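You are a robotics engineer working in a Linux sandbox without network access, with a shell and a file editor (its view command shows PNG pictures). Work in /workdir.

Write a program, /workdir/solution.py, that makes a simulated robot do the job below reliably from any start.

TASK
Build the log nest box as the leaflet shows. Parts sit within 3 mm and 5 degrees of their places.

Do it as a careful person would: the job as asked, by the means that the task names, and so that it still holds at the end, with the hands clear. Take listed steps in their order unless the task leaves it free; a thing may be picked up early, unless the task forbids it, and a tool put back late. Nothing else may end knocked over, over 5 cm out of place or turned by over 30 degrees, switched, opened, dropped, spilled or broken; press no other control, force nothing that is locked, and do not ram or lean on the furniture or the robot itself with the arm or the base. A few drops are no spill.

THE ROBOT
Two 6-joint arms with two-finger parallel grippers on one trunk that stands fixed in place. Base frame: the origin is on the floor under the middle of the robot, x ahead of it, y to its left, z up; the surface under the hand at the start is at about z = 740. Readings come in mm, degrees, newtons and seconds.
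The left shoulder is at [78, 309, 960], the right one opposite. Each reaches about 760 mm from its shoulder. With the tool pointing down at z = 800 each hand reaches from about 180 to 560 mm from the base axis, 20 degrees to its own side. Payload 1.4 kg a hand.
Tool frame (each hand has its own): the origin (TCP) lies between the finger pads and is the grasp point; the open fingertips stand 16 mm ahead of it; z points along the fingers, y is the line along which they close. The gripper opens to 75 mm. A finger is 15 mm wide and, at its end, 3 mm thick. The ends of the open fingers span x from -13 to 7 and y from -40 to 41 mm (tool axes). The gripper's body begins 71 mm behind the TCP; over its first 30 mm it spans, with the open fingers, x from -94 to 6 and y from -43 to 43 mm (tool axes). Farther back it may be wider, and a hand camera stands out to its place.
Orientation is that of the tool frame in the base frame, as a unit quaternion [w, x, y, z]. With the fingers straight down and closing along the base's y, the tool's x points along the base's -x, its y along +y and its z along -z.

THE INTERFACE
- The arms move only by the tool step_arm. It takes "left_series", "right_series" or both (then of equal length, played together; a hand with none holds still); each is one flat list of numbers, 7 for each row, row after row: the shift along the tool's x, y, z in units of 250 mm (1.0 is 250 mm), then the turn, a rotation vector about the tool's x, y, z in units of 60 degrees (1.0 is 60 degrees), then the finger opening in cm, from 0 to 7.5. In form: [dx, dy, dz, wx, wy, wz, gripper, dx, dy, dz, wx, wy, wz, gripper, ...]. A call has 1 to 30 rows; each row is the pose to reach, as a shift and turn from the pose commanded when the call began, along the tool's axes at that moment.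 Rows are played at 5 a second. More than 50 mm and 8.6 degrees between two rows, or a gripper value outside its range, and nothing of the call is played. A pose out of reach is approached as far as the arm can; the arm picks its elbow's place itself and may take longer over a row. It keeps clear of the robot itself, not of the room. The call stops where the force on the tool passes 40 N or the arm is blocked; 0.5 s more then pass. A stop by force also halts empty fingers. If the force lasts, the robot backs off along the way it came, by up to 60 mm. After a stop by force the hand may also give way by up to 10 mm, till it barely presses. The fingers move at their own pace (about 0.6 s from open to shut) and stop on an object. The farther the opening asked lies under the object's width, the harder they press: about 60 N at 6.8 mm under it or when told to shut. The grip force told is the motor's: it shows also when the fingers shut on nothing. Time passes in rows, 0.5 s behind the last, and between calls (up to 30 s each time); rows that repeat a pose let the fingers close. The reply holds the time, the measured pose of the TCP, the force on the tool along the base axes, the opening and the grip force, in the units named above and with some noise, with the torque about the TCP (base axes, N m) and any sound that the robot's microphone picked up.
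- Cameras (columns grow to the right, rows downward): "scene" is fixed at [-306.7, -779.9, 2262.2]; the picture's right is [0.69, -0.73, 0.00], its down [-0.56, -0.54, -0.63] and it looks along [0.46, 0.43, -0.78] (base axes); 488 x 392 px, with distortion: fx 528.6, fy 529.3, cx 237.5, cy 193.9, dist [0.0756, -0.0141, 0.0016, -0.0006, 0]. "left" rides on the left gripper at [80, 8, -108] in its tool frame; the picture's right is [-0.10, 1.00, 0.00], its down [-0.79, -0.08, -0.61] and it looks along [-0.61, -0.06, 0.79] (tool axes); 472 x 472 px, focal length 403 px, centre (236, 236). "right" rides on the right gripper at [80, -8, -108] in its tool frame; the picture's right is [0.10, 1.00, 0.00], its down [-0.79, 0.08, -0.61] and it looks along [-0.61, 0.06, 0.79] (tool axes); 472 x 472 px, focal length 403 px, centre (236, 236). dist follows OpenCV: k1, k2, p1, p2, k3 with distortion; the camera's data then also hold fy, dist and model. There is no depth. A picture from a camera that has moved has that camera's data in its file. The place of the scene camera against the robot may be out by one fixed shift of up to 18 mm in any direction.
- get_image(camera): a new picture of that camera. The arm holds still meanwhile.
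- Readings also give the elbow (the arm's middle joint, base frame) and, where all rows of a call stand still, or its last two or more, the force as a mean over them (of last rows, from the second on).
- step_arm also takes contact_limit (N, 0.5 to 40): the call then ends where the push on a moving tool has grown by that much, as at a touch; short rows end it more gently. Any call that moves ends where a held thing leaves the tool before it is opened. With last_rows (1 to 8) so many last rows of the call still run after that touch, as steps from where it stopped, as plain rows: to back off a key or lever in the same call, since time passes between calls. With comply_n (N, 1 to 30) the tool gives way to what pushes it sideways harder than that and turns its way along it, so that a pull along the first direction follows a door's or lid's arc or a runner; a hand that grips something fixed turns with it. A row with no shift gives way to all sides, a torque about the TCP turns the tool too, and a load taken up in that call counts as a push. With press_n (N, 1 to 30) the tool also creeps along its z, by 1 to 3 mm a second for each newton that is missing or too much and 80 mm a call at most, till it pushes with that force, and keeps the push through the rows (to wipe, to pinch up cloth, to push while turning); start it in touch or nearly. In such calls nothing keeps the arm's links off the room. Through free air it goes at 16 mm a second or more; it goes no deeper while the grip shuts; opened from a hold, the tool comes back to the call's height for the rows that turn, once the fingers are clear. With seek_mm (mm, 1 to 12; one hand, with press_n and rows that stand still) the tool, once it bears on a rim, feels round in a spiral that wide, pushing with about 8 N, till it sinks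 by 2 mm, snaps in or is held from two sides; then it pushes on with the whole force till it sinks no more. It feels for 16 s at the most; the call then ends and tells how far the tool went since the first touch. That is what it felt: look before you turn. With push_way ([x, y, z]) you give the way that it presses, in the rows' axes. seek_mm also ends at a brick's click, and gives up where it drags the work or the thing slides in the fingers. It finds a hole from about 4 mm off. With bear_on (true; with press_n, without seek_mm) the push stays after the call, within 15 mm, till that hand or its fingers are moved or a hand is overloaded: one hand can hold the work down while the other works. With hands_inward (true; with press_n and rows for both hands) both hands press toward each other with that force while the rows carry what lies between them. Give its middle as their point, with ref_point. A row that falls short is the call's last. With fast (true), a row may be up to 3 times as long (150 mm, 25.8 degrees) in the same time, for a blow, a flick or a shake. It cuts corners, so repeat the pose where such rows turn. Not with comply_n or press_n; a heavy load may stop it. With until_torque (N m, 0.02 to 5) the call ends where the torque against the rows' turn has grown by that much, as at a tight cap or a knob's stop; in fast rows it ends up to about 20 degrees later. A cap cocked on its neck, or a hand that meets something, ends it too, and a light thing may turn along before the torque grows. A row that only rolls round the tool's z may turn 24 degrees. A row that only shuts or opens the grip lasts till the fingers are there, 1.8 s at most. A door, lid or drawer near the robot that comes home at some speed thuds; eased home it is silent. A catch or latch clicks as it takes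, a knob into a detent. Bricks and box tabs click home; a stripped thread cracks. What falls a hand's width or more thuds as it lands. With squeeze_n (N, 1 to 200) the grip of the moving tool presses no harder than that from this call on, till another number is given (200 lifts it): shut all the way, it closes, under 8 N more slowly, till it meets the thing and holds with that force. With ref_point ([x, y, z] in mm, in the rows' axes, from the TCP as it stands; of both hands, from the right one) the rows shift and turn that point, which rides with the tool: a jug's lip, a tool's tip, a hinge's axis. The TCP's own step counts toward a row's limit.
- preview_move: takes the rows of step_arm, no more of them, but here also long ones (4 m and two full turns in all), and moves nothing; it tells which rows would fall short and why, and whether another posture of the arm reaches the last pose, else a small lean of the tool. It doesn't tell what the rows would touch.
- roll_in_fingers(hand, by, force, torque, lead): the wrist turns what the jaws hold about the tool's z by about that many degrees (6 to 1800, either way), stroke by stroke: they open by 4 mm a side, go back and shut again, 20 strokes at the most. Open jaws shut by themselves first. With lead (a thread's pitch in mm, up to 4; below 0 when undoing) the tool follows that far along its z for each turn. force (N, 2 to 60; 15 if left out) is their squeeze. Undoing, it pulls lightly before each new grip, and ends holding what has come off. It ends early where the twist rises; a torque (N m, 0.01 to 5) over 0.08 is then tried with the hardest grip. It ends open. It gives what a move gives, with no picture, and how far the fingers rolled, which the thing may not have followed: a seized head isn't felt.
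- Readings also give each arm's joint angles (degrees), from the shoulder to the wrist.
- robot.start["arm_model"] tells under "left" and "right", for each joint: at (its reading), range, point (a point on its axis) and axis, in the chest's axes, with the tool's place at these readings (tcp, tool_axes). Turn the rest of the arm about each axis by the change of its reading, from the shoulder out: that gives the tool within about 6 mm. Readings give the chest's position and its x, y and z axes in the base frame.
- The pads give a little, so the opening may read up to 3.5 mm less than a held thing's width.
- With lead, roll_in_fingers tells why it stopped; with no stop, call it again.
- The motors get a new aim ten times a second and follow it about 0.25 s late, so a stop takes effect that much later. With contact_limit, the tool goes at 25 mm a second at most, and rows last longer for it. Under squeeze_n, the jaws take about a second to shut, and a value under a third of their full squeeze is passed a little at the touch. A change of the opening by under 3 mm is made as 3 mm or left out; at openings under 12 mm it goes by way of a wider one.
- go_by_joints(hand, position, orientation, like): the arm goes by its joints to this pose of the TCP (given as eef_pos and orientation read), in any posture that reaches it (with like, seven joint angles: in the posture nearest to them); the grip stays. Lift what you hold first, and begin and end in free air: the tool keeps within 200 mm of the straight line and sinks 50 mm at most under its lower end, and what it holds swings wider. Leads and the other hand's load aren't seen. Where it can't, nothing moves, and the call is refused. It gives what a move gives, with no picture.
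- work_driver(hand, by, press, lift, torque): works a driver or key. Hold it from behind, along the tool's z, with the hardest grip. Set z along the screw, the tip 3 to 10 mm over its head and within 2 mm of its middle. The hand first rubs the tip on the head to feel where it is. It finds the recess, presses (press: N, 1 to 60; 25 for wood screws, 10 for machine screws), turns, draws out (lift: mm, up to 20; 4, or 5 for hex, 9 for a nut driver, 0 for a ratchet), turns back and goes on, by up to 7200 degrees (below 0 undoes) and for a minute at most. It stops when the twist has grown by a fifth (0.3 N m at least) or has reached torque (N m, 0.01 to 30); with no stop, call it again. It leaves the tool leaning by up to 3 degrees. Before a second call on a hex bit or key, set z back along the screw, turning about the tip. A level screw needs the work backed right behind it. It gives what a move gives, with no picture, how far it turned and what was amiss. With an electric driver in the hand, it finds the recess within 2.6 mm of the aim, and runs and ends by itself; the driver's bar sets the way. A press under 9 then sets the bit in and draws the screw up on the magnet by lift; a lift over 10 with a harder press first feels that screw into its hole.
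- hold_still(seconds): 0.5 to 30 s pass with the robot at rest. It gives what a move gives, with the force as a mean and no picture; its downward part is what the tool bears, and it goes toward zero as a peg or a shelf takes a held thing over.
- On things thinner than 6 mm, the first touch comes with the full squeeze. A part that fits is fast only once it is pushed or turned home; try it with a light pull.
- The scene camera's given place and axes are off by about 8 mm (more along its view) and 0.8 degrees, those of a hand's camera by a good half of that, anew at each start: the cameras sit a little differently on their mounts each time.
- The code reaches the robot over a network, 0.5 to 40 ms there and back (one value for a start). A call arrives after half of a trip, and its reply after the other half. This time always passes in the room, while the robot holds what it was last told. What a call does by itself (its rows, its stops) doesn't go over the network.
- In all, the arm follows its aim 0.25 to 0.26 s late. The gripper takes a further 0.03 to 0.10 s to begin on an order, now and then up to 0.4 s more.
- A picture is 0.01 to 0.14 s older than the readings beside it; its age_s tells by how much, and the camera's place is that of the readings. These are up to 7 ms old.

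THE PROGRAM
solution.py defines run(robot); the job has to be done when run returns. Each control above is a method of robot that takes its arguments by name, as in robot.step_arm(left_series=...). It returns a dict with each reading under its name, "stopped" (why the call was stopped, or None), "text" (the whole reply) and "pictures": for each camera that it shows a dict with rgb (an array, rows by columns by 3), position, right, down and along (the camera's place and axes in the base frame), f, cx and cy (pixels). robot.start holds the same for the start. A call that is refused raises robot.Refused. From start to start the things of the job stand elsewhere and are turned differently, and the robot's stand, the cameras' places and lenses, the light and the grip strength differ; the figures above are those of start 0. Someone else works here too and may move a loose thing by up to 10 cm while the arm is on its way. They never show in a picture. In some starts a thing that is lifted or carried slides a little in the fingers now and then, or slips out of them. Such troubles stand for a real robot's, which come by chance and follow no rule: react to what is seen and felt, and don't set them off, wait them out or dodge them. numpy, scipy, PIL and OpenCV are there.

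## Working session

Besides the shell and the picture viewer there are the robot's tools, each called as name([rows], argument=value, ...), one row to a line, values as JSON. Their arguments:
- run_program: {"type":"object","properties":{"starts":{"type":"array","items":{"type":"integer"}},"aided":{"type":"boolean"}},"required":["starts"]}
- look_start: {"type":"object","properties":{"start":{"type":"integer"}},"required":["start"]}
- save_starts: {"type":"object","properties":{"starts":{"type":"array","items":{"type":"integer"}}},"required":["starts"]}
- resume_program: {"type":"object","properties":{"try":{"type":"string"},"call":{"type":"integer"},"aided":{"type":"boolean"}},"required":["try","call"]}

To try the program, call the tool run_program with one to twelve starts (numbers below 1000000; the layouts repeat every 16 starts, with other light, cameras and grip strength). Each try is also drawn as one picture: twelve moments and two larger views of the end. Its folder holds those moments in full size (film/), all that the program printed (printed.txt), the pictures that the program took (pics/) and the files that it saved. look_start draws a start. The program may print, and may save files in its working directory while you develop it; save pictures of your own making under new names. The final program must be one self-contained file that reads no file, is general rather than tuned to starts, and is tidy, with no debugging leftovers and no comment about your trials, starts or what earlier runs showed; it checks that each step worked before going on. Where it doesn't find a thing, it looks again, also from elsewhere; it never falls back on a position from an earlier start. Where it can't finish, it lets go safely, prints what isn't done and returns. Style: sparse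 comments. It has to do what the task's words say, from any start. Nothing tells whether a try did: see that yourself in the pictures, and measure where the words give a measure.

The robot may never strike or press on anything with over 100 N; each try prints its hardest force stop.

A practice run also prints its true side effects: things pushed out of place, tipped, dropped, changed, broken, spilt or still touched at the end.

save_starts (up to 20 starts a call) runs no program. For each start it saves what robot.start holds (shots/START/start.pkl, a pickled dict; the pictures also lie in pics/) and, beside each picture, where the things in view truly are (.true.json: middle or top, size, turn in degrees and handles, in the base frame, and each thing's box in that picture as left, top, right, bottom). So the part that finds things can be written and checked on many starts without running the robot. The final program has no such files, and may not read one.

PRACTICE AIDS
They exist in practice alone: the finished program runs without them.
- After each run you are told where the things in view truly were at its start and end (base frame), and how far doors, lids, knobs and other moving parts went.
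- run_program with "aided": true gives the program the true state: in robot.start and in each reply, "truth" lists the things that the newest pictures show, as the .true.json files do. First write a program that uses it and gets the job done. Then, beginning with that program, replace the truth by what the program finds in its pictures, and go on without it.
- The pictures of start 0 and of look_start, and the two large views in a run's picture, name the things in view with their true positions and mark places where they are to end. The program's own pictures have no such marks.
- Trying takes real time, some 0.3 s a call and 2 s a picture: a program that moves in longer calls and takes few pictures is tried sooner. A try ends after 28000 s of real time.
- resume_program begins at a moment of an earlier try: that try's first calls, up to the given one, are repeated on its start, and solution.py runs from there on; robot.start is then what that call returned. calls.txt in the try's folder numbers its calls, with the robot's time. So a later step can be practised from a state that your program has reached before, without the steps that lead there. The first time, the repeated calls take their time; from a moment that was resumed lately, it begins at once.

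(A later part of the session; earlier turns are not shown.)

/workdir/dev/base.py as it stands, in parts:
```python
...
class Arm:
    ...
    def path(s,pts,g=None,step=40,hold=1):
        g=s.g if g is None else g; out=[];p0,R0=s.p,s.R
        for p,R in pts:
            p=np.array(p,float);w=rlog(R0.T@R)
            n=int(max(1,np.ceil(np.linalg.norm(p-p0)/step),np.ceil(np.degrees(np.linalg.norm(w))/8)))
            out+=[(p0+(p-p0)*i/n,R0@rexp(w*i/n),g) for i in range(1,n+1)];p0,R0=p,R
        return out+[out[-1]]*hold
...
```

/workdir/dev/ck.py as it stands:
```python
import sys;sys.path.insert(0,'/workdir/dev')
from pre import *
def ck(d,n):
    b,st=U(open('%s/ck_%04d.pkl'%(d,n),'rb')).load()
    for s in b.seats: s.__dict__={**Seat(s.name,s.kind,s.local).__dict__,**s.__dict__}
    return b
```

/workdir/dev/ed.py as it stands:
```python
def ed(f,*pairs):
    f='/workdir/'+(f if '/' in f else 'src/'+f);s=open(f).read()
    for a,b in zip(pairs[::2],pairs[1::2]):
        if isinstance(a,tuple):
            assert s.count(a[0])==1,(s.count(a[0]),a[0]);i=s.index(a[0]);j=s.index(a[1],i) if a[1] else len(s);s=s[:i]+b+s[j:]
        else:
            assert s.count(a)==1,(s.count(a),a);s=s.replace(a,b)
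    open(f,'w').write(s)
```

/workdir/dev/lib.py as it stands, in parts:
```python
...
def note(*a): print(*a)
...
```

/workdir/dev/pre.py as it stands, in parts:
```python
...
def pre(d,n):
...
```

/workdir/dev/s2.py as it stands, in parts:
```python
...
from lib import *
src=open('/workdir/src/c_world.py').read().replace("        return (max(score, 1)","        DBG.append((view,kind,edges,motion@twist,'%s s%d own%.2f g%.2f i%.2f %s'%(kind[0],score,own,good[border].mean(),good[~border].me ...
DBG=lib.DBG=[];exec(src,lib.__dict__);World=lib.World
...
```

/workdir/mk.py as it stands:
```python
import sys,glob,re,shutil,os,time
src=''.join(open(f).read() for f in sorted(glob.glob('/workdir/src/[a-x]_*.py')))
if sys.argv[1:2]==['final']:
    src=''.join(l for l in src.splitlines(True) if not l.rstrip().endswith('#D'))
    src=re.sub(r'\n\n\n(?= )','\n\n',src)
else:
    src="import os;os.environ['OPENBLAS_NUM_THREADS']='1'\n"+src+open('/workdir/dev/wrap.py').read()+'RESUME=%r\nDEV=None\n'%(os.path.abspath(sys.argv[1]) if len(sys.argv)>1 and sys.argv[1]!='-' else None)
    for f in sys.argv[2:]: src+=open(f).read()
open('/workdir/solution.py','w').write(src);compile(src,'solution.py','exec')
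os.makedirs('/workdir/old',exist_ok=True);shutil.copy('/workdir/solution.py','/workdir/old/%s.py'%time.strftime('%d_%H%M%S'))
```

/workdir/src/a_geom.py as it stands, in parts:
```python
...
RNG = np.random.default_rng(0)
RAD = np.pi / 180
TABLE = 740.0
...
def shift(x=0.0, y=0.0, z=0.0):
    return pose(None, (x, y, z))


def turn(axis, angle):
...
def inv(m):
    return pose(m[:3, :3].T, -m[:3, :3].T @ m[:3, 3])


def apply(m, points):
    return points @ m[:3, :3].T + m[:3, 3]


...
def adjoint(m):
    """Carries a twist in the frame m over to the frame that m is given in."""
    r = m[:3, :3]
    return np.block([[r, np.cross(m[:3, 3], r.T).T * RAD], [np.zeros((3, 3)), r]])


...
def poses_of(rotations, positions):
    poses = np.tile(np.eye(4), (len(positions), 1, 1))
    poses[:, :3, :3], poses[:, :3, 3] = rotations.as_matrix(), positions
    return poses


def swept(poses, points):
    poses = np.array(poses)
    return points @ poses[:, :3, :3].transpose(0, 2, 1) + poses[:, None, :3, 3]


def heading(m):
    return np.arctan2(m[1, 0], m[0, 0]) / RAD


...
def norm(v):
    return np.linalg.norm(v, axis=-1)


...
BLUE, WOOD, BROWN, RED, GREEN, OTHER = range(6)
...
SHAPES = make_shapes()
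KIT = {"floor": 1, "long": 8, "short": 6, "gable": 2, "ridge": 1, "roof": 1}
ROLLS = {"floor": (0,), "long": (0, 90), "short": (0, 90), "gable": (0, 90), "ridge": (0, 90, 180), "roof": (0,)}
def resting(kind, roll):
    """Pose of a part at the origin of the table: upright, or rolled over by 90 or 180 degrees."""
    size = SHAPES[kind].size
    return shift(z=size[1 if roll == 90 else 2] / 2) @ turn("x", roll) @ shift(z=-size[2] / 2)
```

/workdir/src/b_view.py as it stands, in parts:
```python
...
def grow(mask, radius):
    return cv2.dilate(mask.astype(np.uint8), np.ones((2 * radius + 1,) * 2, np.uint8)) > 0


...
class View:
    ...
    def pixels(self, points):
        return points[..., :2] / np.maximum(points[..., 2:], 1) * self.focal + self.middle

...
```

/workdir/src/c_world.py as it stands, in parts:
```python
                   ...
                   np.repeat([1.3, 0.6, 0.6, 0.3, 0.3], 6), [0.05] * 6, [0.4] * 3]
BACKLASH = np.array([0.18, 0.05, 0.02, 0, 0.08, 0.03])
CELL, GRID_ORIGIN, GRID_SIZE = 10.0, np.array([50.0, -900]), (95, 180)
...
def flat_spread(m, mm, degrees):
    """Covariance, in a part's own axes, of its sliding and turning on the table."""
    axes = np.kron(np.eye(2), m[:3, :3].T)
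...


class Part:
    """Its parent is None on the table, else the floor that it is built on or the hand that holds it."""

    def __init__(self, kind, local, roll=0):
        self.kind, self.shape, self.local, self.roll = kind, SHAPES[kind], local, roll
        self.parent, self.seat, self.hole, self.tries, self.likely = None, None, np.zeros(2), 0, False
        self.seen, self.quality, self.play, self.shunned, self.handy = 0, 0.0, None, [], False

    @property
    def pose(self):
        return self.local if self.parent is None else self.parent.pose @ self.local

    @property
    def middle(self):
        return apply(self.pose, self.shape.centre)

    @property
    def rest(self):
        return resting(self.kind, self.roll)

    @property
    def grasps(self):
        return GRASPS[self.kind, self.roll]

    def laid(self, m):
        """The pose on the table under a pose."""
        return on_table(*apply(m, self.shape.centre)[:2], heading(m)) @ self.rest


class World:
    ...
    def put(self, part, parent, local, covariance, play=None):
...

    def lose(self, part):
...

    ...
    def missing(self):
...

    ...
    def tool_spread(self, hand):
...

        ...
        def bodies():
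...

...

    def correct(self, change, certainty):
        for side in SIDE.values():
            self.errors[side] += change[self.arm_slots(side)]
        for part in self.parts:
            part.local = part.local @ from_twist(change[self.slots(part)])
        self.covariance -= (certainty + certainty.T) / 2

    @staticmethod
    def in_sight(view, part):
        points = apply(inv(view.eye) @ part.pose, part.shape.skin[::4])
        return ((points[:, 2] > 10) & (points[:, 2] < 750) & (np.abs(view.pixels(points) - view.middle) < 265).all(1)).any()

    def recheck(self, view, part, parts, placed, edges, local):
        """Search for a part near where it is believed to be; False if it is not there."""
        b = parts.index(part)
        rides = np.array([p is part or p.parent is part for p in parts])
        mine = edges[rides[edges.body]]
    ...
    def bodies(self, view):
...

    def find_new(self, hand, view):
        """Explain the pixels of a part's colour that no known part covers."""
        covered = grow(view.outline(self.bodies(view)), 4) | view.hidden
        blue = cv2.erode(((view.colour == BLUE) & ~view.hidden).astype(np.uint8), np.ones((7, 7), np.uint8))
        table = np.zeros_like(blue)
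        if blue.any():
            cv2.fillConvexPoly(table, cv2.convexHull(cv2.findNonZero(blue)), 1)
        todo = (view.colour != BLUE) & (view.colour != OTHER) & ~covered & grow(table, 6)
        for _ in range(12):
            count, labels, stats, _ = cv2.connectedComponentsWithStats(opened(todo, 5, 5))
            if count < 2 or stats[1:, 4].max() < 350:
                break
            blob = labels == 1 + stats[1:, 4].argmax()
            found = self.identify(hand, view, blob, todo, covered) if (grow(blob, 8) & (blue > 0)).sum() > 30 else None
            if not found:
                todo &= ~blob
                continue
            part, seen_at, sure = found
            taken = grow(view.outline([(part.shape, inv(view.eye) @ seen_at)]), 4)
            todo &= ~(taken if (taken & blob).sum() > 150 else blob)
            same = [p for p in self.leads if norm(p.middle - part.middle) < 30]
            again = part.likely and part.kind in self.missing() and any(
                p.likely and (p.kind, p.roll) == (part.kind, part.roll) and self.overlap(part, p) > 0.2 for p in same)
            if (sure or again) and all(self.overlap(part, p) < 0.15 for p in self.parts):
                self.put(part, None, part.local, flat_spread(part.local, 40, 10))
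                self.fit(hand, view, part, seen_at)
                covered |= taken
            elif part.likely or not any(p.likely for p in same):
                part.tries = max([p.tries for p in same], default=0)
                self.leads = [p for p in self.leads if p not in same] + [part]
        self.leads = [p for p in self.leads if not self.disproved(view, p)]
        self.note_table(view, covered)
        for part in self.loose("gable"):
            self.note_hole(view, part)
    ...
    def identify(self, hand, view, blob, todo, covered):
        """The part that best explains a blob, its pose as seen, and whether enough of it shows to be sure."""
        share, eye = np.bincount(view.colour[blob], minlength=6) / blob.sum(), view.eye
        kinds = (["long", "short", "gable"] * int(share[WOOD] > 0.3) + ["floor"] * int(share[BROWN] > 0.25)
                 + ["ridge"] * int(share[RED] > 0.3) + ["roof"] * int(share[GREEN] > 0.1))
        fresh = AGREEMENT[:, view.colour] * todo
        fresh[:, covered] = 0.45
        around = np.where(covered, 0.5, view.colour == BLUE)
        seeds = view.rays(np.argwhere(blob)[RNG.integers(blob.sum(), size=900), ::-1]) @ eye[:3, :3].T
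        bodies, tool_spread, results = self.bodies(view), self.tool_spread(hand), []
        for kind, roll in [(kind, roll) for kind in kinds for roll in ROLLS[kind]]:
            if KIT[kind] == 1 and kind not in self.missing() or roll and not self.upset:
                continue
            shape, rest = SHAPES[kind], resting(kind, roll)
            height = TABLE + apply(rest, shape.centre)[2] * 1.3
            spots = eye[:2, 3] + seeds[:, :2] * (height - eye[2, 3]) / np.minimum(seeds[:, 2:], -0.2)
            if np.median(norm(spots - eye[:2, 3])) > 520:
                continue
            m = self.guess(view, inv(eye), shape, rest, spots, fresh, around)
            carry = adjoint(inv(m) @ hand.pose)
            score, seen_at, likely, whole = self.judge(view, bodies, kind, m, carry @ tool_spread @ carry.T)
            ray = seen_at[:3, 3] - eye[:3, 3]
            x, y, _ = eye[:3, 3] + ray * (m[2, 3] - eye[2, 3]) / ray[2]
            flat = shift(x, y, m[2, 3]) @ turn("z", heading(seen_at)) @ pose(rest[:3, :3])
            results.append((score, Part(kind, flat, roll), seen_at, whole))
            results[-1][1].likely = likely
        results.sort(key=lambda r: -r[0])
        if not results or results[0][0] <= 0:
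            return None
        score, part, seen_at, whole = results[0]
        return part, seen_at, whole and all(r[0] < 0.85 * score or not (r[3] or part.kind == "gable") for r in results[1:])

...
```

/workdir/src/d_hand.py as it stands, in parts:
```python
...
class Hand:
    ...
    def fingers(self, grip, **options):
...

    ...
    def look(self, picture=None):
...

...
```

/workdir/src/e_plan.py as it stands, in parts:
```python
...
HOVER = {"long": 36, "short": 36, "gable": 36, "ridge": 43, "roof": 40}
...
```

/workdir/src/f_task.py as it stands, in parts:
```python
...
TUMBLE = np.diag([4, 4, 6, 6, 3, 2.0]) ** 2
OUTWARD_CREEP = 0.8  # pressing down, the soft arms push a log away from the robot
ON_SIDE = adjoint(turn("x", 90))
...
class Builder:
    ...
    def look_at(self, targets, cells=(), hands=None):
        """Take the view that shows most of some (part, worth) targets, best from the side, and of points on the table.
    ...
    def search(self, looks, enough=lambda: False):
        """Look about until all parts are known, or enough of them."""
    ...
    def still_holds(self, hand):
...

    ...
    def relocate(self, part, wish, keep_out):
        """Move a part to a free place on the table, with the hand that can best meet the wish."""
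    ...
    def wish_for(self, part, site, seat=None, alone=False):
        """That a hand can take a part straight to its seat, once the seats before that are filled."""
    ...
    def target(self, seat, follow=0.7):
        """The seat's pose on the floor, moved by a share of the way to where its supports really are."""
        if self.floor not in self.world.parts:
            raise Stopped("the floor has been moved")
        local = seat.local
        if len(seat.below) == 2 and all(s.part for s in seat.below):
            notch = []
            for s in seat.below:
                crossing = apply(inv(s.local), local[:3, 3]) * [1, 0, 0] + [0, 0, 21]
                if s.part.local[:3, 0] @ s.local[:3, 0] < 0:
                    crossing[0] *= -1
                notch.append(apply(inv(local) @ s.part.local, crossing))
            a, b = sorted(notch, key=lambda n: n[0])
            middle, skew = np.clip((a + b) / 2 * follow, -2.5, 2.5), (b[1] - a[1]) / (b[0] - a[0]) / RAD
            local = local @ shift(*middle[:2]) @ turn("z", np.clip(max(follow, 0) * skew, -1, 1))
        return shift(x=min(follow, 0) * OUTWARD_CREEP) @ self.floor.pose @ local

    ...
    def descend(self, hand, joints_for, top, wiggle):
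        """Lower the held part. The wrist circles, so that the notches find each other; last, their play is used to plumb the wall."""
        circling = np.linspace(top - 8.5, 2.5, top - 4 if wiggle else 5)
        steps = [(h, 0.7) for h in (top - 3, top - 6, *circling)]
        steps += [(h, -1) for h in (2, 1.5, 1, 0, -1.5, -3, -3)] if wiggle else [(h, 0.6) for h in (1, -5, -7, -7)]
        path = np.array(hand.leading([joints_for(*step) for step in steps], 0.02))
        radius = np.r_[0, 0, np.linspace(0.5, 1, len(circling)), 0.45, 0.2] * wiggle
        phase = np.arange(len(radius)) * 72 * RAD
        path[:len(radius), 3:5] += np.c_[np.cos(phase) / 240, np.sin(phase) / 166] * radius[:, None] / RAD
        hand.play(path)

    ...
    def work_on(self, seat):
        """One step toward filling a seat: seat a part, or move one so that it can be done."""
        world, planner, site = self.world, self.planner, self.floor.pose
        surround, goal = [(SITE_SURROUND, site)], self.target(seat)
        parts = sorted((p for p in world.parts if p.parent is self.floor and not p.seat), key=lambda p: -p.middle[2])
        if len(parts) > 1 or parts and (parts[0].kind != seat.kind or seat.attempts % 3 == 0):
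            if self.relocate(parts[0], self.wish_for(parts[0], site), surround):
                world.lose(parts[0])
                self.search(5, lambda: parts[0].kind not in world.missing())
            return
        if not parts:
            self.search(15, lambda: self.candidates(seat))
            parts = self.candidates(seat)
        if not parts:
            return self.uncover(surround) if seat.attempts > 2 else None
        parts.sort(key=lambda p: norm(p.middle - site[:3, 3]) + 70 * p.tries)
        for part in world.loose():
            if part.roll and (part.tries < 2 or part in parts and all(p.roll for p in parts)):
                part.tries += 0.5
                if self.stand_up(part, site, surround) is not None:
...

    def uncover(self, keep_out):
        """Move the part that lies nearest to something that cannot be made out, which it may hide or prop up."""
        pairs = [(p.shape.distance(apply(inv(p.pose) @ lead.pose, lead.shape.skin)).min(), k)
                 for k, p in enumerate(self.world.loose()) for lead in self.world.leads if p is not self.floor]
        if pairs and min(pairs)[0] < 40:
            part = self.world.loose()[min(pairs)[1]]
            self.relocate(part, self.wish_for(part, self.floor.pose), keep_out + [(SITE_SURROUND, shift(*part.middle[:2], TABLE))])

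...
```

```bash
cd /workdir && cat src/b_view.py
```

```text
# ---------------------------------------------------------------- pictures

# Outline of a finger as the hand camera sees it: tool x, y outward from its pad, tool z.
FINGER = np.array([[-56.33, 2.57, -42.78], [-7.82, -0.19, 12.49], [6.19, 0.38, 16.25], [6.33, 2.81, 14.73],
                   [6.55, 7.45, -12.39], [6.76, 24.93, -54.9], [6.92, 24.74, -63.97]])
# How well a pixel's colour (columns) agrees with an expected colour (rows).
AGREEMENT = np.array([[1, 0, 0, 0, 0, 0.5], [0, 1, 0.6, 0.1, 0, 0.4], [0, 0.3, 1, 0.5, 0, 0.4],
                      [0, 0, 0.5, 1, 0, 0.3], [0, 0, 0, 0, 1, 0.4]], np.float32)
GAMMA = 2.2
CHROMA = np.array([[-0.28, 0.23], [0.1, -0.25], [0.2, -0.1], [0.55, 0], [-0.38, -0.06]])
GRIPPER_CHROMA = np.array([-0.05, 0.04])


def chroma_of(rgb):
    level = np.log(np.maximum(rgb, 0) + 4)
    return level[..., [0, 2]] - level[..., 1:2]


class Camera:
    """A hand camera: where it sits on the tool, and its colour cast."""

    def __init__(self, side):
        along, right = np.array([-0.6085, -0.059 * side, 0.7914]), np.array([-0.0965 * side, 0.9953, 0])
        along /= norm(along)
        right -= along * (along @ right)
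        right /= norm(right)
        self.side = side
        self.drawing = pose(np.array([right, np.cross(along, right), along]).T, (80, 7.7 * side, -107.7))
        self.mount = self.drawing
        self.cast, self.cast_weight = np.zeros(2), 0

    def colours(self, rgb, gripper):
        """Name each pixel's colour. The cast is guessed from the grey gripper, then learnt from the blue table."""
        chroma = chroma_of(cv2.GaussianBlur(rgb, (0, 0), 0.8))
        if not self.cast_weight:
            self.cast = np.median(chroma[~grow(~gripper, 12)], 0) - GRIPPER_CHROMA
        offsets, cast = chroma[::4, ::4].reshape(-1, 2) - CHROMA[BLUE], self.cast
        for _ in range(2):
            near = offsets[norm(offsets - cast) < 0.14]
            cast = np.median(near, 0) if len(near) else cast
        if len(near) > 1500:
            self.cast_weight += len(near)
            self.cast = self.cast + (cast - self.cast) * len(near) / self.cast_weight
        u, v = np.moveaxis(chroma - self.cast, 2, 0)
        hue, strength = np.arctan2(-v, u) / RAD, np.hypot(u, v)
        colour = np.full(u.shape, OTHER, np.uint8)
        colour[(v - u > 0.33) & (v > 0.08)] = BLUE
        colour[(hue > 45) & (hue < 115) & (strength > 0.08)] = WOOD
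        colour[(hue > 0) & (hue <= 45) & (strength > 0.1)] = BROWN
        colour[(hue > -30) & (hue <= 16) & (strength > 0.32)] = RED
        colour[(u < -0.17) & (v < 0.07)] = GREEN
        return colour

    def finger_edges(self, view, opening, mount):
        lines = []
        for s in (-1, 1):
            outline = (FINGER + [0, opening / 2, 0]) * [1, s, 1]
            lines += zip(outline, outline[1:], (22, 4, 1, 8, 16, 2))
        lines.append((*np.array([[10.22, self.side * (opening / 2 + y), -66.35] for y in (-30, 2)]), 12))
        uv, normal = [], []
        for a, b, n in lines:
            uv.append(view.pixels(apply(inv(mount), a + (b - a) * (np.arange(n)[:, None] + 0.5) / n)))
            d = np.diff(view.pixels(apply(inv(mount), np.array([a, b]))), axis=0)[0]
            normal += [np.array([d[1], -d[0]]) / norm(d)] * n
        return np.vstack(uv), np.array(normal)

    def calibrate(self, shots):
        """Find the true mount from the fingers' edges in some (view, opening) pairs."""
        spread, x = np.array([2.2, 2.2, 4.5, 0.46, 0.46, 0.46]), np.zeros(6)
        for stage, reach in enumerate((40, 40, 20, 6, 4, 3, 2)):
            rates, strengths = [], []
            for view, opening in shots:
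                def edges(at):
                    return self.finger_edges(view, opening, self.drawing @ from_twist(at * spread))
                uv, normal = edges(x)
                rates.append(np.array([((edges(x + 0.1 * e)[0] - uv) * normal).sum(1) * 10 for e in np.eye(6)]).T)
                level = np.log(view.profiles(uv, normal, reach + 1).clip(0) + 25)
                strengths.append(norm(level[:, 4:] - level[:, :-4]) * view.contains(uv)[:, None])
            rate, strength = np.vstack(rates), np.vstack(strengths)
            if stage < 3:
                strength, step = cv2.GaussianBlur(np.minimum(strength, 0.35), (17, 1), 4), np.zeros(6)
                for width in (1, 0.4, 0.15):
                    tries = np.vstack([step, step + RNG.normal(size=(3000, 6)) * width])
                    where = np.clip((tries @ rate.T + reach) * 2 + 0.5, 0, 4 * reach).astype(int)
                    score = strength[np.arange(len(rate)), where].sum(1) - 0.05 * ((tries + x) ** 2).sum(1)
                    step = tries[score.argmax()]
            else:
                miss, height = peaks(strength, strength[:, 1:-1].argmax(1) + 1)
                weight = np.clip(height / 0.3, 0, 1) * (height > 0.1) / (1 + (4 * miss / reach) ** 2) / (reach / 2) ** 2
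                step = np.linalg.solve(rate.T @ (rate * weight[:, None]) + np.eye(6), rate.T @ (weight * miss) - x)
            x = x + step
        self.mount = self.drawing @ from_twist(x * spread)

    def hidden(self, view, opening):
        """The pixels that the gripper covers."""
        outline = np.vstack([1.5 * FINGER[0] - 0.5 * FINGER[1], FINGER, [7, 25, -75]]) + [0, opening / 2, 0]
        rack = np.array([[10.2, opening / 2 + y, z] for y, z in ((-39, -66.3), (25, -66.3), (25, -90), (-39, -90))])
        body = np.array([[0, y, z] for y, z in ((-60, -68), (60, -68), (60, -100), (-60, -100))])
        mask = np.zeros(view.rgb.shape[:2], np.uint8)
        for corners in (outline, outline * [1, -1, 1], rack * [1, self.side, 1], body):
            cv2.fillPoly(mask, [view.pixels(apply(inv(self.mount), corners)).round().astype(np.int32)], 1)
        return grow(mask, 4)


def grow(mask, radius):
    return cv2.dilate(mask.astype(np.uint8), np.ones((2 * radius + 1,) * 2, np.uint8)) > 0


def opened(mask, rows, columns):
    return cv2.morphologyEx(mask.astype(np.uint8), cv2.MORPH_OPEN, np.ones((rows, columns), np.uint8))


def peaks(strength, index):
    """Offset from the middle, in pixels, and height of one peak in each row of half-pixel steps."""
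    rows = np.arange(len(index))
    a, b, c = (strength[rows, index + k] for k in (-1, 0, 1))
    fraction = np.clip(0.5 * (a - c) / (a - 2 * b + c - 1e-9), -1, 1)
    return (index + fraction - (strength.shape[1] - 1) / 2) / 2, b


class Edges:
    """Points on visible edges: their body, place on it, pixel, normal, and the colours on both sides."""

    def __init__(self, **fields):
        self.__dict__.update(fields)

    def __getitem__(self, which):
        return Edges(**{name: values[which] for name, values in vars(self).items()})

    def __len__(self):
        return len(self.body)


class View:
    """One picture. Bodies are given to it as (shape, pose in the camera's frame) pairs."""

    def __init__(self, picture, camera, opening):
        self.rgb = picture["rgb"].astype(np.float32)
        self.focal, self.middle = picture["f"], np.array([picture["cx"], picture["cy"]]) - 0.5
        self.last = np.array(self.rgb.shape[1::-1]) - 1
        self.hidden = camera.hidden(self, opening)
        self.colour = camera.colours(self.rgb, self.hidden)
        self.hidden[[0, -1]] = self.hidden[:, [0, -1]] = True
        self.maps, self.eye, self.quality = {}, None, 0.0

    def pixels(self, points):
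        return points[..., :2] / np.maximum(points[..., 2:], 1) * self.focal + self.middle

    def rays(self, uv):
        return np.c_[(uv - self.middle) / self.focal, np.ones(len(uv))]

    def contains(self, uv):
        return ((uv > 4) & (uv < self.last - 4)).all(-1)

    def lookup(self, image, uv):
        index = np.clip(uv + 0.5, 0, self.last).astype(int)
        return image[index[..., 1], index[..., 0]]

    def shows(self, uv):
        return self.contains(uv) & ~self.lookup(self.hidden, uv)

    def outline(self, bodies):
        mask = np.zeros(self.colour.shape, np.uint8)
        for shape, m in bodies:
            for _, corners, _ in shape.pieces:
                points = apply(m, corners)
                if points[:, 2].min() > 1:
                    cv2.fillConvexPoly(mask, cv2.convexHull(self.pixels(points).round().astype(np.int32)), 1)
        return mask > 0

    def cast(self, uv, bodies):
        """Depth, body, colour and surface normal that each pixel should show."""
        rays, n = self.rays(uv), len(uv)
        depth, owner, colour, normal = np.full(n, 1e5), np.full(n, -1), np.full(n, BLUE), np.zeros((n, 3))

        def within(corners, among):
            box_uv, u, v = self.pixels(corners), uv[among, 0], uv[among, 1]
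            (u0, v0), (u1, v1) = box_uv.min(0), box_uv.max(0)
            return among[(u >= u0) & (u <= u1) & (v >= v0) & (v <= v1)]

        for b, (shape, m) in enumerate(bodies):
            near = within(apply(m, shape.corners), np.arange(n))
            for piece_colour, corners, planes in shape.pieces if len(near) else ():
                i = within(apply(m, corners), near)
                facing = planes[:, :3] @ m[:3, :3].T
                slope = facing @ rays[i].T
                t = (facing @ m[:3, 3] - planes[:, 3])[:, None] / (slope + 1e-12)
                entries = np.where(slope < 0, t, -1e9)
                entry = entries.max(0)
                hit = (entry < np.where(slope < 0, 1e9, t).min(0)) & (entry > 0) & (entry < depth[i])
                j = i[hit]
                depth[j], owner[j], colour[j], normal[j] = entry[hit], b, piece_colour, facing[entries[:, hit].argmax(0)]
        return depth, owner, colour, normal

    def edges(self, bodies, which, step=5.0):
        body, local, ends = [], [], []
        for b in which:
            shape, m = bodies[b]
            seen = ((inv(m)[:3, 3] - shape.edges[:, :1]) * shape.edges[:, 2:]).sum(2).max(1) > 0
            body += [b] * seen.sum()
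            local.append(shape.edges[seen, :2])
            ends.append(apply(m, local[-1]))
        body, local, ends = np.array(body, int), np.vstack(local), np.vstack(ends)
        run = np.diff(self.pixels(ends), axis=1)[:, 0]
        length = np.minimum(norm(run), 500) * (ends[..., 2].min(1) > 15)
        step = max(step, length.sum() / 9000)
        count = np.where(length > 4, np.maximum(length / step, 1), 0).astype(int)
        e = np.repeat(np.arange(len(count)), count)
        t = ((np.arange(len(e)) - np.repeat(np.cumsum(count) - count, count) + 0.5) / count[e])[:, None]
        points = ends[e, 0] * (1 - t) + ends[e, 1] * t
        found = Edges(body=body[e], local=local[e, 0] * (1 - t) + local[e, 1] * t, points=points, uv=self.pixels(points),
                      normal=run[e, ::-1] * [-1, 1] / norm(run[e])[:, None],
                      lengthwise=np.abs(local[e, 0, 0] - local[e, 1, 0]) > 1.5, line=e)
        found = found[self.shows(found.uv)]
        found = found[self.cast(found.uv, bodies)[0] > found.points[:, 2] - 0.4]
        sides = np.array([-1, 1])[:, None, None] * found.normal
        depth, owner, _, facing = self.cast((found.uv + 0.3 * sides).reshape(-1, 2), bodies)
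        behind, owner, facing = depth.reshape(2, -1) - found.points[:, 2], owner.reshape(2, -1), facing.reshape(2, -1, 3)
        parallel = (facing[0] * facing[1]).sum(1)
        crease = (owner[0] != owner[1]) | (parallel < 0.9) | (np.abs(((behind[1] - behind[0])[:, None] * facing[0] * self.rays(found.uv)).sum(1)) > 2)
        found = found[(owner == found.body).any(0) & crease]
        sides = np.array([-1, 1])[:, None, None] * found.normal
        _, owner, colour, _ = self.cast((found.uv + 2.5 * sides).reshape(-1, 2), bodies)
        found.owner, found.colour = owner.reshape(2, -1).T, colour.reshape(2, -1).T
        found.border = found.colour[:, 0] != found.colour[:, 1]
        found.share = np.bincount(found.line)[found.line] ** -0.5 * np.where(found.border, 1, 0.7)
        return found

    def motion(self, points, frame):
        """Pixel motion of points per unit of twist in a frame, both given in the camera's frame."""
        z = points[:, 2]
        rate = np.zeros((len(z), 2, 3))
        rate[:, 0, 0] = rate[:, 1, 1] = 1
        rate[:, :, 2] = -points[:, :2] / z[:, None]
        rate = rate @ frame[:3, :3] * (self.focal / z)[:, None, None]
        return np.concatenate([rate, np.cross(apply(inv(frame), points)[:, None], rate) * RAD], 2)

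    def profiles(self, uv, normal, reach):
        offsets, total = np.arange(-reach, reach + 0.01, 0.5)[None, :, None], 0
        for aside in (-1.3, 0, 1.3):
            at = ((uv + aside * normal[:, ::-1] * [1, -1])[:, None] + normal[:, None] * offsets).astype(np.float32)
            total = total + cv2.remap(self.rgb, at[..., 0], at[..., 1], cv2.INTER_CUBIC, borderMode=cv2.BORDER_REPLICATE)
        return total / 3

    def crossings(self, edges, uv, reach):
        """Offsets along each point's normal, and weights that are above zero where an edge crosses there."""
        profile = self.profiles(uv, edges.normal, reach + 2)
        level = cv2.blur(profile.mean(2), (15, 1))[:, 3:-4, None].clip(0) + 1
        light = profile.clip(0) ** GAMMA
        strength = norm((light[:, 5:-2] - light[:, 2:-5]) / (GAMMA * level ** (GAMMA - 1)))
        expected = CHROMA[edges.colour[:, 1]] - CHROMA[edges.colour[:, 0]]
        chroma = chroma_of(profile)
        change = (chroma[:, 7:] - chroma[:, :-7])[:, 1:-1]
        along = (change * expected[:, None]).sum(2) / ((expected ** 2).sum(1)[:, None] + 1e-9)
        fitting = np.clip(np.where(edges.border[:, None], along / 0.3, 2.2 - norm(change) / 0.22), 0, 1)
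        a, b, c = strength[:, :-2], strength[:, 1:-1], strength[:, 2:]
        offsets = (np.arange(b.shape[1]) - (b.shape[1] - 1) / 2 + np.clip(0.5 * (a - c) / (a - 2 * b + c - 1e-9), -1, 1)) / 2
        return offsets, (b >= c) * (b > a) * np.clip((b - 4) / 20, 0, 1) * fitting

    def match(self, edges, uv, reach):
        """Offset along the normal of the picture's edge next to each point, and a weight for it."""
        offsets, weight = self.crossings(edges, uv, reach)
        best = np.arange(len(uv)), (weight * np.exp(-0.5 * (offsets / (0.6 * reach)) ** 2)).argmax(1)
        return offsets[best], weight[best]

    def lock(self, edges, motion, covariance, start=np.zeros(6), reach=24):
        """Edge matching from many starting points; gives the best twist and its score, with 1 for a perfect fit."""
        keep = np.argsort(-edges.share * RNG.uniform(0.2, 1, len(edges)))[:320]
        edges, motion, root = edges[keep], motion[keep], square_root(covariance)
        uv, across = edges.uv + motion @ start, (motion * edges.normal[:, :, None]).sum(1)
        offsets, weight = self.crossings(edges, uv, reach)
        weight = weight * self.shows(uv[:, None] + offsets[..., None] * edges.normal[:, None]) * edges.share[:, None]
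        top = np.arange(len(uv))[:, None], np.argsort(-weight * (1 - np.abs(offsets) / reach / 3))[:, :2 + reach // 3]
        offsets, weight = np.float32(offsets[top] + (across @ start)[:, None]).T[:, None], np.float32(weight[top]).T[:, None]
        rate = across @ root
        squares = (rate[:, :, None] * rate[:, None]).reshape(-1, 36)
        stiffness = (edges.share @ squares).reshape(6, 6) / edges.share.sum()
        best = np.array([np.linalg.lstsq(root, start, rcond=1e-4)[0]])
        for widths in ((reach / 12, reach / 5, reach / 2), (1.5, reach / 6)):
            spreads = [square_root(np.linalg.inv(np.eye(6) / 2 + stiffness / w ** 2)) for w in widths]
            x = np.vstack([best, *(best[0] + RNG.normal(size=(reach, 6)) @ s.T for s in spreads)])
            for blur in (2.0, 1.5, 1.2, 0.9, 0.9, 0.8):
                miss = offsets - np.float32(x @ rate.T)
                pulls = weight * np.exp(-0.5 * (miss / blur) ** 2)
                score, pulls = pulls.max(0).sum(1) - 0.5 * (x * x).sum(1), pulls / blur ** 2
                best = x[[score.argmax()]]
                x = x + np.linalg.solve(np.eye(6) + (pulls.sum(0) @ squares).reshape(-1, 6, 6),
                                        ((pulls * miss).sum(0) @ rate - x)[..., None])[..., 0]
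        return root @ best[0], score.max() / (edges.share.sum() + 5)

    def evidence(self, blur):
        """Blurred maps: five of colour agreement, then four of edge strength by direction."""
        if not self.maps:
            level = np.log(cv2.GaussianBlur(self.rgb, (0, 0), 0.7) + 20)
            dx, dy = cv2.Sobel(level, -1, 1, 0, scale=1 / 8), cv2.Sobel(level, -1, 0, 1, scale=1 / 8)
            xx, xy, yy = (cv2.transform(a * b, np.ones((1, 3))) for a, b in ((dx, dx), (dx, dy), (dy, dy)))
            slopes = [np.minimum(np.sqrt(np.abs(s)) / 0.07, 1) for s in (xx, (xx + yy) / 2 + xy, yy, (xx + yy) / 2 - xy)]
            self.maps[0] = np.array([*AGREEMENT[:, self.colour], *slopes])
            self.maps[0][:, self.hidden] = np.float32([0.6] * 5 + [0.35] * 4)[:, None]
        if blur not in self.maps:
            self.maps[blur] = np.array([cv2.blur(m, (blur, blur)) for m in self.maps[0]])
        return self.maps[blur]

    def search(self, edges, motion, covariance, tries=400):
        """The twist, out of a Gaussian, under which the edges fit best: a random search, coarse to fine."""
        keep = RNG.permutation(len(edges))[:330]
        edges, motion = edges[keep], motion[keep]
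        root = square_root(covariance)
        motion, b = motion @ root, edges.border
        across = (motion * edges.normal[:, :, None]).sum(1)
        stiffness = across.T @ across / len(edges)
        direction = np.round(np.arctan2(edges.normal[:, 1], edges.normal[:, 0]) / RAD / 45).astype(int) % 4
        layer = np.r_[5 + direction, edges.colour[b, 0], edges.colour[b, 1]]
        uv = np.vstack([edges.uv, (edges.uv - 2.5 * edges.normal)[b], (edges.uv + 2.5 * edges.normal)[b]])
        motion = np.vstack([motion, motion[b], motion[b]]).reshape(-1, 6).T.astype(np.float32)
        best, width = np.zeros(6), 1.3 * np.sqrt(np.linalg.eigvalsh(stiffness)[-1])
        for stage in itertools.count():
            maps = self.evidence(13 if width > 9 else 5 if width > 2.5 else 0)
            weight = np.r_[np.full(len(edges), 0.3 if width > 9 else 1), np.ones(2 * b.sum())]
            spread = np.linalg.cholesky(np.linalg.inv(np.eye(6) * (1 + stage) / 1.7 + stiffness / width ** 2 * (stage > 0)))
            x = np.vstack([best, best + RNG.normal(size=(tries * (3 if width > 9 else 1), 6)) @ spread.T])
            at = uv.astype(np.float32) + (x.astype(np.float32) @ motion).reshape(len(x), -1, 2)
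            at = np.clip(at + 0.5, 0, self.last.astype(np.float32)).astype(np.int32)
            score = maps[layer, at[..., 1], at[..., 0]] @ weight / (weight.sum() + 30) - 0.003 * (x * x).sum(1)
            top = np.argsort(-score)[:6]
            top = top[norm((x[top] - x[top[0]]) @ across.T) / np.sqrt(len(edges)) < width]
            best, width = x[top].mean(0), width * 0.45
            if width < 0.5:
                return root @ best

    def refine(self, edges, motion, covariance, start):
        """Robust least squares on the edges; gives the offsets and the normal equations."""
        rate, x = (motion * edges.normal[:, :, None]).sum(1), start
        for reach in (4, 2.5, 2):
            miss, weight = self.match(edges, edges.uv + motion @ x, reach)
            miss = miss + rate @ x
            for _ in range(2):
                w = weight / (1 + ((miss - rate @ x) / (reach / 3)) ** 2) * np.where(edges.border, 0.6, 0.3)
                information, pull = rate.T @ (rate * w[:, None]), rate.T @ (w * miss)
                x = covariance @ np.linalg.solve(np.eye(len(x)) + information @ covariance, pull)
        edges.good = (np.abs(miss - rate @ x) < 1.3) & (weight > 0.25)
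        return x, information, pull

    def agreement(self, edges, moved=0):
        """Per edge point, how well the colours on its two sides agree with those expected."""
        at = (edges.uv + moved)[:, None] + 2.5 * np.array([-1, 1])[:, None] * edges.normal[:, None]
        return np.where(self.shows(at), AGREEMENT[edges.colour, self.lookup(self.colour, at)], np.nan)
```

```bash
cd /workdir && cat > /tmp/e4.py <<'E'
import sys;sys.path.insert(0,'/workdir/dev')
from ed import ed
ed('c_world.py',
'''    def laid(self, m):''','''    @property
    def propped(self):
        """Whether it lies on or against other parts, where it does not belong."""
        return not self.seat and not isinstance(self.parent, Hand) and self.middle[2] - TABLE > apply(self.rest, self.shape.centre)[2] + 5

    def laid(self, m):''',
'''        covered = grow(view.outline(self.bodies(view)), 4) | view.hidden
''','''        bodies = self.bodies(view)
        covered = grow(view.outline(bodies), 4) | view.hidden
        plate = covered & ~grow(view.outline(bodies, BROWN), 4) & ~view.hidden & self.upset & bool(self.missing())
        covered &= ~(plate & (view.colour == WOOD))
''',
'''if (grow(blob, 8) & (blue > 0)).sum() > 30 else None''','''if (grow(blob, 8) & (plate & covered | (blue > 0))).sum() > 30 else None''',
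'''                self.put(part, None, part.local, flat_spread(part.local, 40, 10))
''','''                self.put(part, None, part.local, flat_spread(part.local, 40, 10) + part.propped * ASKEW)
''',
('''        bodies, tool_spread, results = self.bodies(view)''','''        results.sort(key=lambda r: -r[0])'''),
'''        bodies, tool_spread, results = self.bodies(view), self.tool_spread(hand), []
        for propped, kind, roll in [(p, kind, roll) for p in (False, True) for kind in kinds for roll in ROLLS[kind]]:
            if (KIT[kind] == 1 or propped) and kind not in self.missing() or (roll or propped) and not self.upset:
                continue
            if propped and (len(ROLLS[kind]) == 1 or any(r[1].likely and not r[1].propped for r in results)):
                continue
            shape, rest = SHAPES[kind], resting(kind, roll)
            height = TABLE + apply(rest, shape.centre)[2] * 1.3 + propped * RNG.uniform(0, 125, (len(seeds), 1))
            spots = eye[:2, 3] + seeds[:, :2] * (height - eye[2, 3]) / np.minimum(seeds[:, 2:], -0.2)
            if np.median(norm(spots - eye[:2, 3])) > 520:
                continue
            m = self.guess(view, shape, rest, spots, fresh, around, self.relief() if propped else None)
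            if propped and not Part(kind, m, roll).propped:
                continue
            carry = adjoint(inv(m) @ hand.pose)
            score, seen_at, likely, whole = self.judge(view, bodies, kind, m, carry @ tool_spread @ carry.T + propped * ASKEW)
            ray = seen_at[:3, 3] - eye[:3, 3]
            x, y, _ = eye[:3, 3] + ray * (m[2, 3] - eye[2, 3]) / ray[2]
            flat = shift(x, y, m[2, 3]) @ turn("z", heading(seen_at)) @ pose(rest[:3, :3])
            results.append((score, Part(kind, seen_at if propped else flat, roll), seen_at, whole))
            results[-1][1].likely = likely
''',
('''    @staticmethod
    def guess(''','''    @staticmethod
    def judge('''),
'''    def relief(self):
        """The height of the known parts over the table, on a grid four times as fine as the map's."""
        heights = np.zeros(np.multiply(GRID_SIZE, 4), np.float32)
        pieces = [apply(p.pose, corners) for p in self.parts if not isinstance(p.parent, Hand) for _, corners, _ in p.shape.pieces]
        for corners in sorted(pieces, key=lambda c: c[:, 2].max()):
            outline = cv2.convexHull(np.int32((corners[:, 1::-1] - GRID_ORIGIN[::-1]) * 4 / CELL))
            cv2.fillConvexPoly(heights, outline, corners[:, 2].max() - TABLE)
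        return cv2.dilate(heights, np.ones((3, 3), np.uint8))

    @staticmethod
    def lying(places, length, relief):
        """Poses of a rod at some (x, y, yaw) places: on the table, or resting on a relief at both sides of its middle."""
        (height, slope), yaw = np.zeros((2, len(places))), places[:, 2] * RAD
        for _ in range(0 if relief is None else 2):
            along = np.linspace(-0.5, 0.5, 30) * length / np.hypot(1, slope)[:, None]
            xy = places[:, None, :2] + along[..., None] * np.c_[np.cos(yaw), np.sin(yaw)][:, None]
            under = relief[tuple(np.clip((xy - GRID_ORIGIN) * 4 / CELL, 0, np.subtract(relief.shape, 1)).astype(int).T)].T
            slopes = (under[:, None, 15:] - under[:, :15, None]) / (along[:, None, 15:] - along[:, :15, None])
            middles = (under[:, :15, None] - slopes * along[:, :15, None]).reshape(len(yaw), -1)
            best = np.arange(len(yaw)), middles.argmax(1)
            height, slope = middles[best], np.clip(slopes.reshape(len(yaw), -1)[best], -1.5, 1.5)
        return poses_of(Rotation.from_euler("ZY", np.c_[yaw, -np.arctan(slope)]), np.c_[places[:, :2], TABLE + height])

    def guess(self, view, shape, rest, spots, fresh, around, relief):
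        points, n = apply(rest, np.vstack([shape.inner, shape.outer])), len(shape.inner)
        tries = np.c_[spots + RNG.normal(size=spots.shape) * shape.size[1] / 5, RNG.uniform(0, 360, len(spots))]
        if relief is not None:
            tries = np.vstack([tries + np.c_[k * np.cos(tries[:, 2] * RAD), k * np.sin(tries[:, 2] * RAD), 0 * spots[:, 0]] for k in (0, 35, 65)])
        for spread in (1, 0.6, 0.3, 0) if relief is None else (1, 1, 0.6, 0.4, 0.2, 0):
            poses = self.lying(tries, shape.size[0], relief)
            at = np.clip(view.pixels(swept(inv(view.eye) @ poses, points)) + 0.5, 0, view.last).astype(int)
            score = (fresh[shape.inner_colour, at[:, :n, 1], at[:, :n, 0]].mean(1)
                     + 0.5 * around[at[:, n:, 1], at[:, n:, 0]].mean(1))
            top = np.repeat(np.argsort(-score)[:8], 35)
            along, aside, yaw = (RNG.normal(size=(len(top), 3)) * [22, 4 + shape.size[1] / 12, 6] * spread).T
            along[::35] = aside[::35] = yaw[::35] = 0
            c, s = poses[top, 1, 1], -poses[top, 0, 1]
            tries = tries[top] + np.c_[along * c - aside * s, along * s + aside * c, yaw]
        return poses[top[0]] @ rest

''',
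'''BACKLASH = np.array(''','''ASKEW = np.diag([2, 3, 3, 8, 4, 2.0]) ** 2
BACKLASH = np.array(''',
)
ed('b_view.py',
'''    def outline(self, bodies):''','''    def outline(self, bodies, but=None):''',
'''            for _, corners, _ in shape.pieces:
                points = apply(m, corners)
                if points[:, 2].min() > 1:''','''            for colour, corners, _ in shape.pieces:
                points = apply(m, corners)
                if points[:, 2].min() > 1 and colour != but:''')
ed('f_task.py',
'OUTWARD_CREEP = 0.8','OUTWARD_CREEP = 0.6',
'np.clip((a + b) / 2 * follow, -2.5, 2.5)','np.clip((a + b) / 2 * follow, -3.5, 3.5)',
'''        steps += [(h, -1) for h in (2, 1.5, 1, 0, -1.5, -3, -3)] if wiggle else [(h, 0.6) for h in (1, -5, -7, -7)]
''','''        if wiggle:
            steps += [(2, -1), (1.5, -2.5), (1, -2.5), (1, -2.5), (0, -2.5), (-1.5, -2.5), (-3, -2), (-3, -1)]
        else:
            steps += [(h, 0.6) for h in (1, -5, -7, -7)]
''',
('''        parts = sorted((p for p in world.parts if p.parent is self.floor and not p.seat)''','''        if not parts:
            self.search(15'''),
'''        parts = sorted((p for p in world.parts if p.propped and (p.tries < 3 or norm(p.middle - site[:3, 3]) < 200)), key=lambda p: -p.middle[2])
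        if len(parts) > 1 or parts and (parts[0].kind != seat.kind or not parts[0].parent or seat.attempts % 3 == 0):
            if self.clear_away(parts[0], self.wish_for(parts[0], site), surround) is not None or seat.attempts < 6:
                return
''',
'''    def uncover(self, keep_out):''','''    def clear_away(self, part, wish, keep_out):
        """Lay a propped part on the table, and find out anew which way up it is."""
        self.look_at([(part, 1)])
        if part in self.world.parts and part.quality > 0.35:
            done = self.relocate(part, wish, keep_out)
            self.planner.daring = min(self.planner.daring + 2 * (done is None), 8)
            if not done:
                part.tries += done is None
                return done
        if part in self.world.parts:
            self.world.lose(part)
        self.search(5, lambda: part.kind not in self.world.missing())
        return True

    def uncover(self, keep_out):''',
)
E
python3 /tmp/e4.py && grep -n "parent" src/f_task.py | cut -c1-170
cat > /tmp/inj.py <<'E'

# injected drops
_S=int(_os.getcwd().split('start')[-1]);_R=np.random.default_rng(_S)
_names=['long log %d'%k for k in range(1,9)]+['short log %d'%k for k in range(1,7)]
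_INJ=set(_R.choice(_names,2,replace=False))|{_R.choice(['plain gable','holed gable','ridge log'])}
_sp=Builder.seat_part
def _seat_part(self,plan,seat):
    if seat.name in _INJ:
        _INJ.discard(seat.name);hand=plan.hand
        a=_R.uniform(-1.2,1.2)+hand.side*np.pi/2;r=_R.uniform(15,130)
        goal=shift(r*np.cos(a),r*np.sin(a),HOVER[plan.part.kind]+_R.uniform(12,30))@plan.goal@turn('z',_R.uniform(-20,20))
        if self.carry(hand,goal):
            note('INJECT',seat.name,'r %.0f'%r);hand.fingers(45);hand.fingers(0)
            if not self.still_holds(hand): return False
    return _sp(self,plan,seat)
Builder.seat_part=_seat_part
E
python3 mk.py - /tmp/inj.py; python3 - <<'E'
import sys;sys.path.insert(0,'/workdir/dev')
from ck import *
import lib,time;lib.note=lambda *a:None
for d,n in (('017_start27',96),('017_start27',378),('017_start27',380),('017_start55',425),('017_start40',12),('017_start40',14)):
    try: h,pic=pre('runs/'+d,n)
    except Exception as e: print(d,n,'none');continue
    w=h.world;k=list(w.parts);t=time.time();h.look(pic)
    print(d,n,'%.1f'%(time.time()-t),[(p.kind,p.roll,p.middle.round()) for p in w.parts if p not in k],'leads',[(p.kind,p.roll,p.likely,p.middle.round()) for p in w.leads])
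E
```

```text
121:                    side_on = np.minimum(np.abs(towards @ part.pose[:3, 1]) / norm(towards), 0.5 if part.parent is None else 1)
167:        built, back = isinstance(part.parent, Part), BACK_OFF[part.kind]
191:        if part.parent is None and clearance(way, others) < -self.planner.daring:
231:        built = isinstance(part.parent, Part)
315:        if done is None and part.parent is None:
649:        if len(parts) > 1 or parts and (parts[0].kind != seat.kind or not parts[0].parent or seat.attempts % 3 == 0):
017_start27 96 1.0 [] leads [('long', 0, False, array([ 436., -142.,  754.]))]
017_start27 378 none
017_start27 380 none
017_start55 425 none
017_start40 12 none
017_start40 14 none
```

```bash
cd /workdir && python3 - <<'E'
import sys;sys.path.insert(0,'/workdir/dev')
from ed import ed
ed('f_task.py',
('''        parts = sorted((p for p in world.parts if p.propped''','''        if not parts:
            self.search(15'''),
'''        strays = [p for p in world.parts if p.propped and (p.tries < 3 or norm(p.middle - site[:3, 3]) < 200)]
        parts = [p for p in strays if len(strays) == 1 and p.parent and p.kind == seat.kind and seat.attempts % 3]
        if strays and not parts:
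            top = max(strays, key=lambda p: p.middle[2])
            if self.clear_away(top, self.wish_for(top, site), surround) is not None or seat.attempts < 6:
                return
''')
E
python3 mk.py - /tmp/inj.py; cp -r src old/src_019; python3 - <<'E'
import sys;sys.path.insert(0,'/workdir/dev')
from ck import *
import lib,time,os;lib.note=lambda *a:None
for d,lo,hi in (('017_start27',377,384),('017_start55',423,433),('017_start40',8,22)):
  for n in range(lo,hi):
    if not os.path.exists('runs/%s/pre/%04d.z'%(d,n)): continue
    h,pic=pre('runs/'+d,n)
    w=h.world;k=list(w.parts);t=time.time();h.look(pic)
    print(d,n,'%.1f'%(time.time()-t),[(p.kind,p.roll,*p.middle.round()) for p in w.parts if p not in k][:3],'leads',[(p.kind,p.roll,p.likely,*p.middle.round()) for p in w.leads][:3])
E
```

```text
017_start27 381 0.4 [('gable', 0, np.float64(497.0), np.float64(551.0), np.float64(772.0))] leads []
017_start27 383 0.1 [] leads []
017_start55 423 0.6 [] leads [('long', 0, False, np.float64(781.0), np.float64(92.0), np.float64(754.0)), ('long', 0, False, np.float64(326.0), np.float64(-109.0), np.float64(754.0))]
017_start55 426 0.3 [] leads [('long', 0, False, np.float64(781.0), np.float64(92.0), np.float64(754.0))]
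017_start55 429 0.3 [('gable', 90, np.float64(780.0), np.float64(91.0), np.float64(749.0))] leads []
017_start55 431 0.3 [('gable', 90, np.float64(781.0), np.float64(91.0), np.float64(749.0))] leads []
017_start40 8 0.6 [('long', 0, np.float64(536.0), np.float64(87.0), np.float64(754.0))] leads [('gable', 0, False, np.float64(345.0), np.float64(301.0), np.float64(772.0)), ('long', 0, False, np.float64(373.0), np.float64(89.0), np.float64(754.0)), ('long', 0, False, np.float64(299.0), np.float64(124.0), np.float64(754.0))]
017_start40 10 0.6 [] leads [('long', 0, False, np.float64(373.0), np.float64(89.0), np.float64(754.0)), ('long', 0, False, np.float64(299.0), np.float64(124.0), np.float64(754.0)), ('long', 0, False, np.float64(453.0), np.float64(-239.0), np.float64(754.0))]
017_start40 13 0.5 [('short', 0, np.float64(445.0), np.float64(-236.0), np.float64(754.0))] leads [('long', 0, False, np.float64(373.0), np.float64(89.0), np.float64(754.0)), ('long', 0, False, np.float64(299.0), np.float64(124.0), np.float64(754.0)), ('short', 0, False, np.float64(688.0), np.float64(385.0), np.float64(754.0))]
017_start40 15 0.6 [('long', 0, np.float64(300.0), np.float64(127.0), np.float64(754.0)), ('gable', 0, np.float64(335.0), np.float64(304.0), np.float64(772.0))] leads [('long', 0, False, np.float64(373.0), np.float64(89.0), np.float64(754.0)), ('short', 0, False, np.float64(688.0), np.float64(385.0), np.float64(754.0)), ('long', 0, False, np.float64(670.0), np.float64(217.0), np.float64(754.0))]
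017_start40 17 0.3 [] leads [('long', 0, False, np.float64(373.0), np.float64(89.0), np.float64(754.0)), ('short', 0, False, np.float64(688.0), np.float64(385.0), np.float64(754.0)), ('short', 0, False, np.float64(615.0), np.float64(416.0), np.float64(754.0))]
017_start40 19 0.6 [('short', 0, np.float64(402.0), np.float64(-401.0), np.float64(754.0))] leads [('long', 0, False, np.float64(373.0), np.float64(89.0), np.float64(754.0)), ('short', 0, False, np.float64(688.0), np.float64(385.0), np.float64(754.0)), ('short', 0, False, np.float64(615.0), np.float64(416.0), np.float64(754.0))]
017_start40 21 0.5 [('short', 0, np.float64(382.0), np.float64(-495.0), np.float64(754.0))] leads [('long', 0, False, np.float64(373.0), np.float64(89.0), np.float64(754.0)), ('short', 0, False, np.float64(688.0), np.float64(385.0), np.float64(754.0)), ('short', 0, False, np.float64(615.0), np.float64(416.0), np.float64(754.0))]
```

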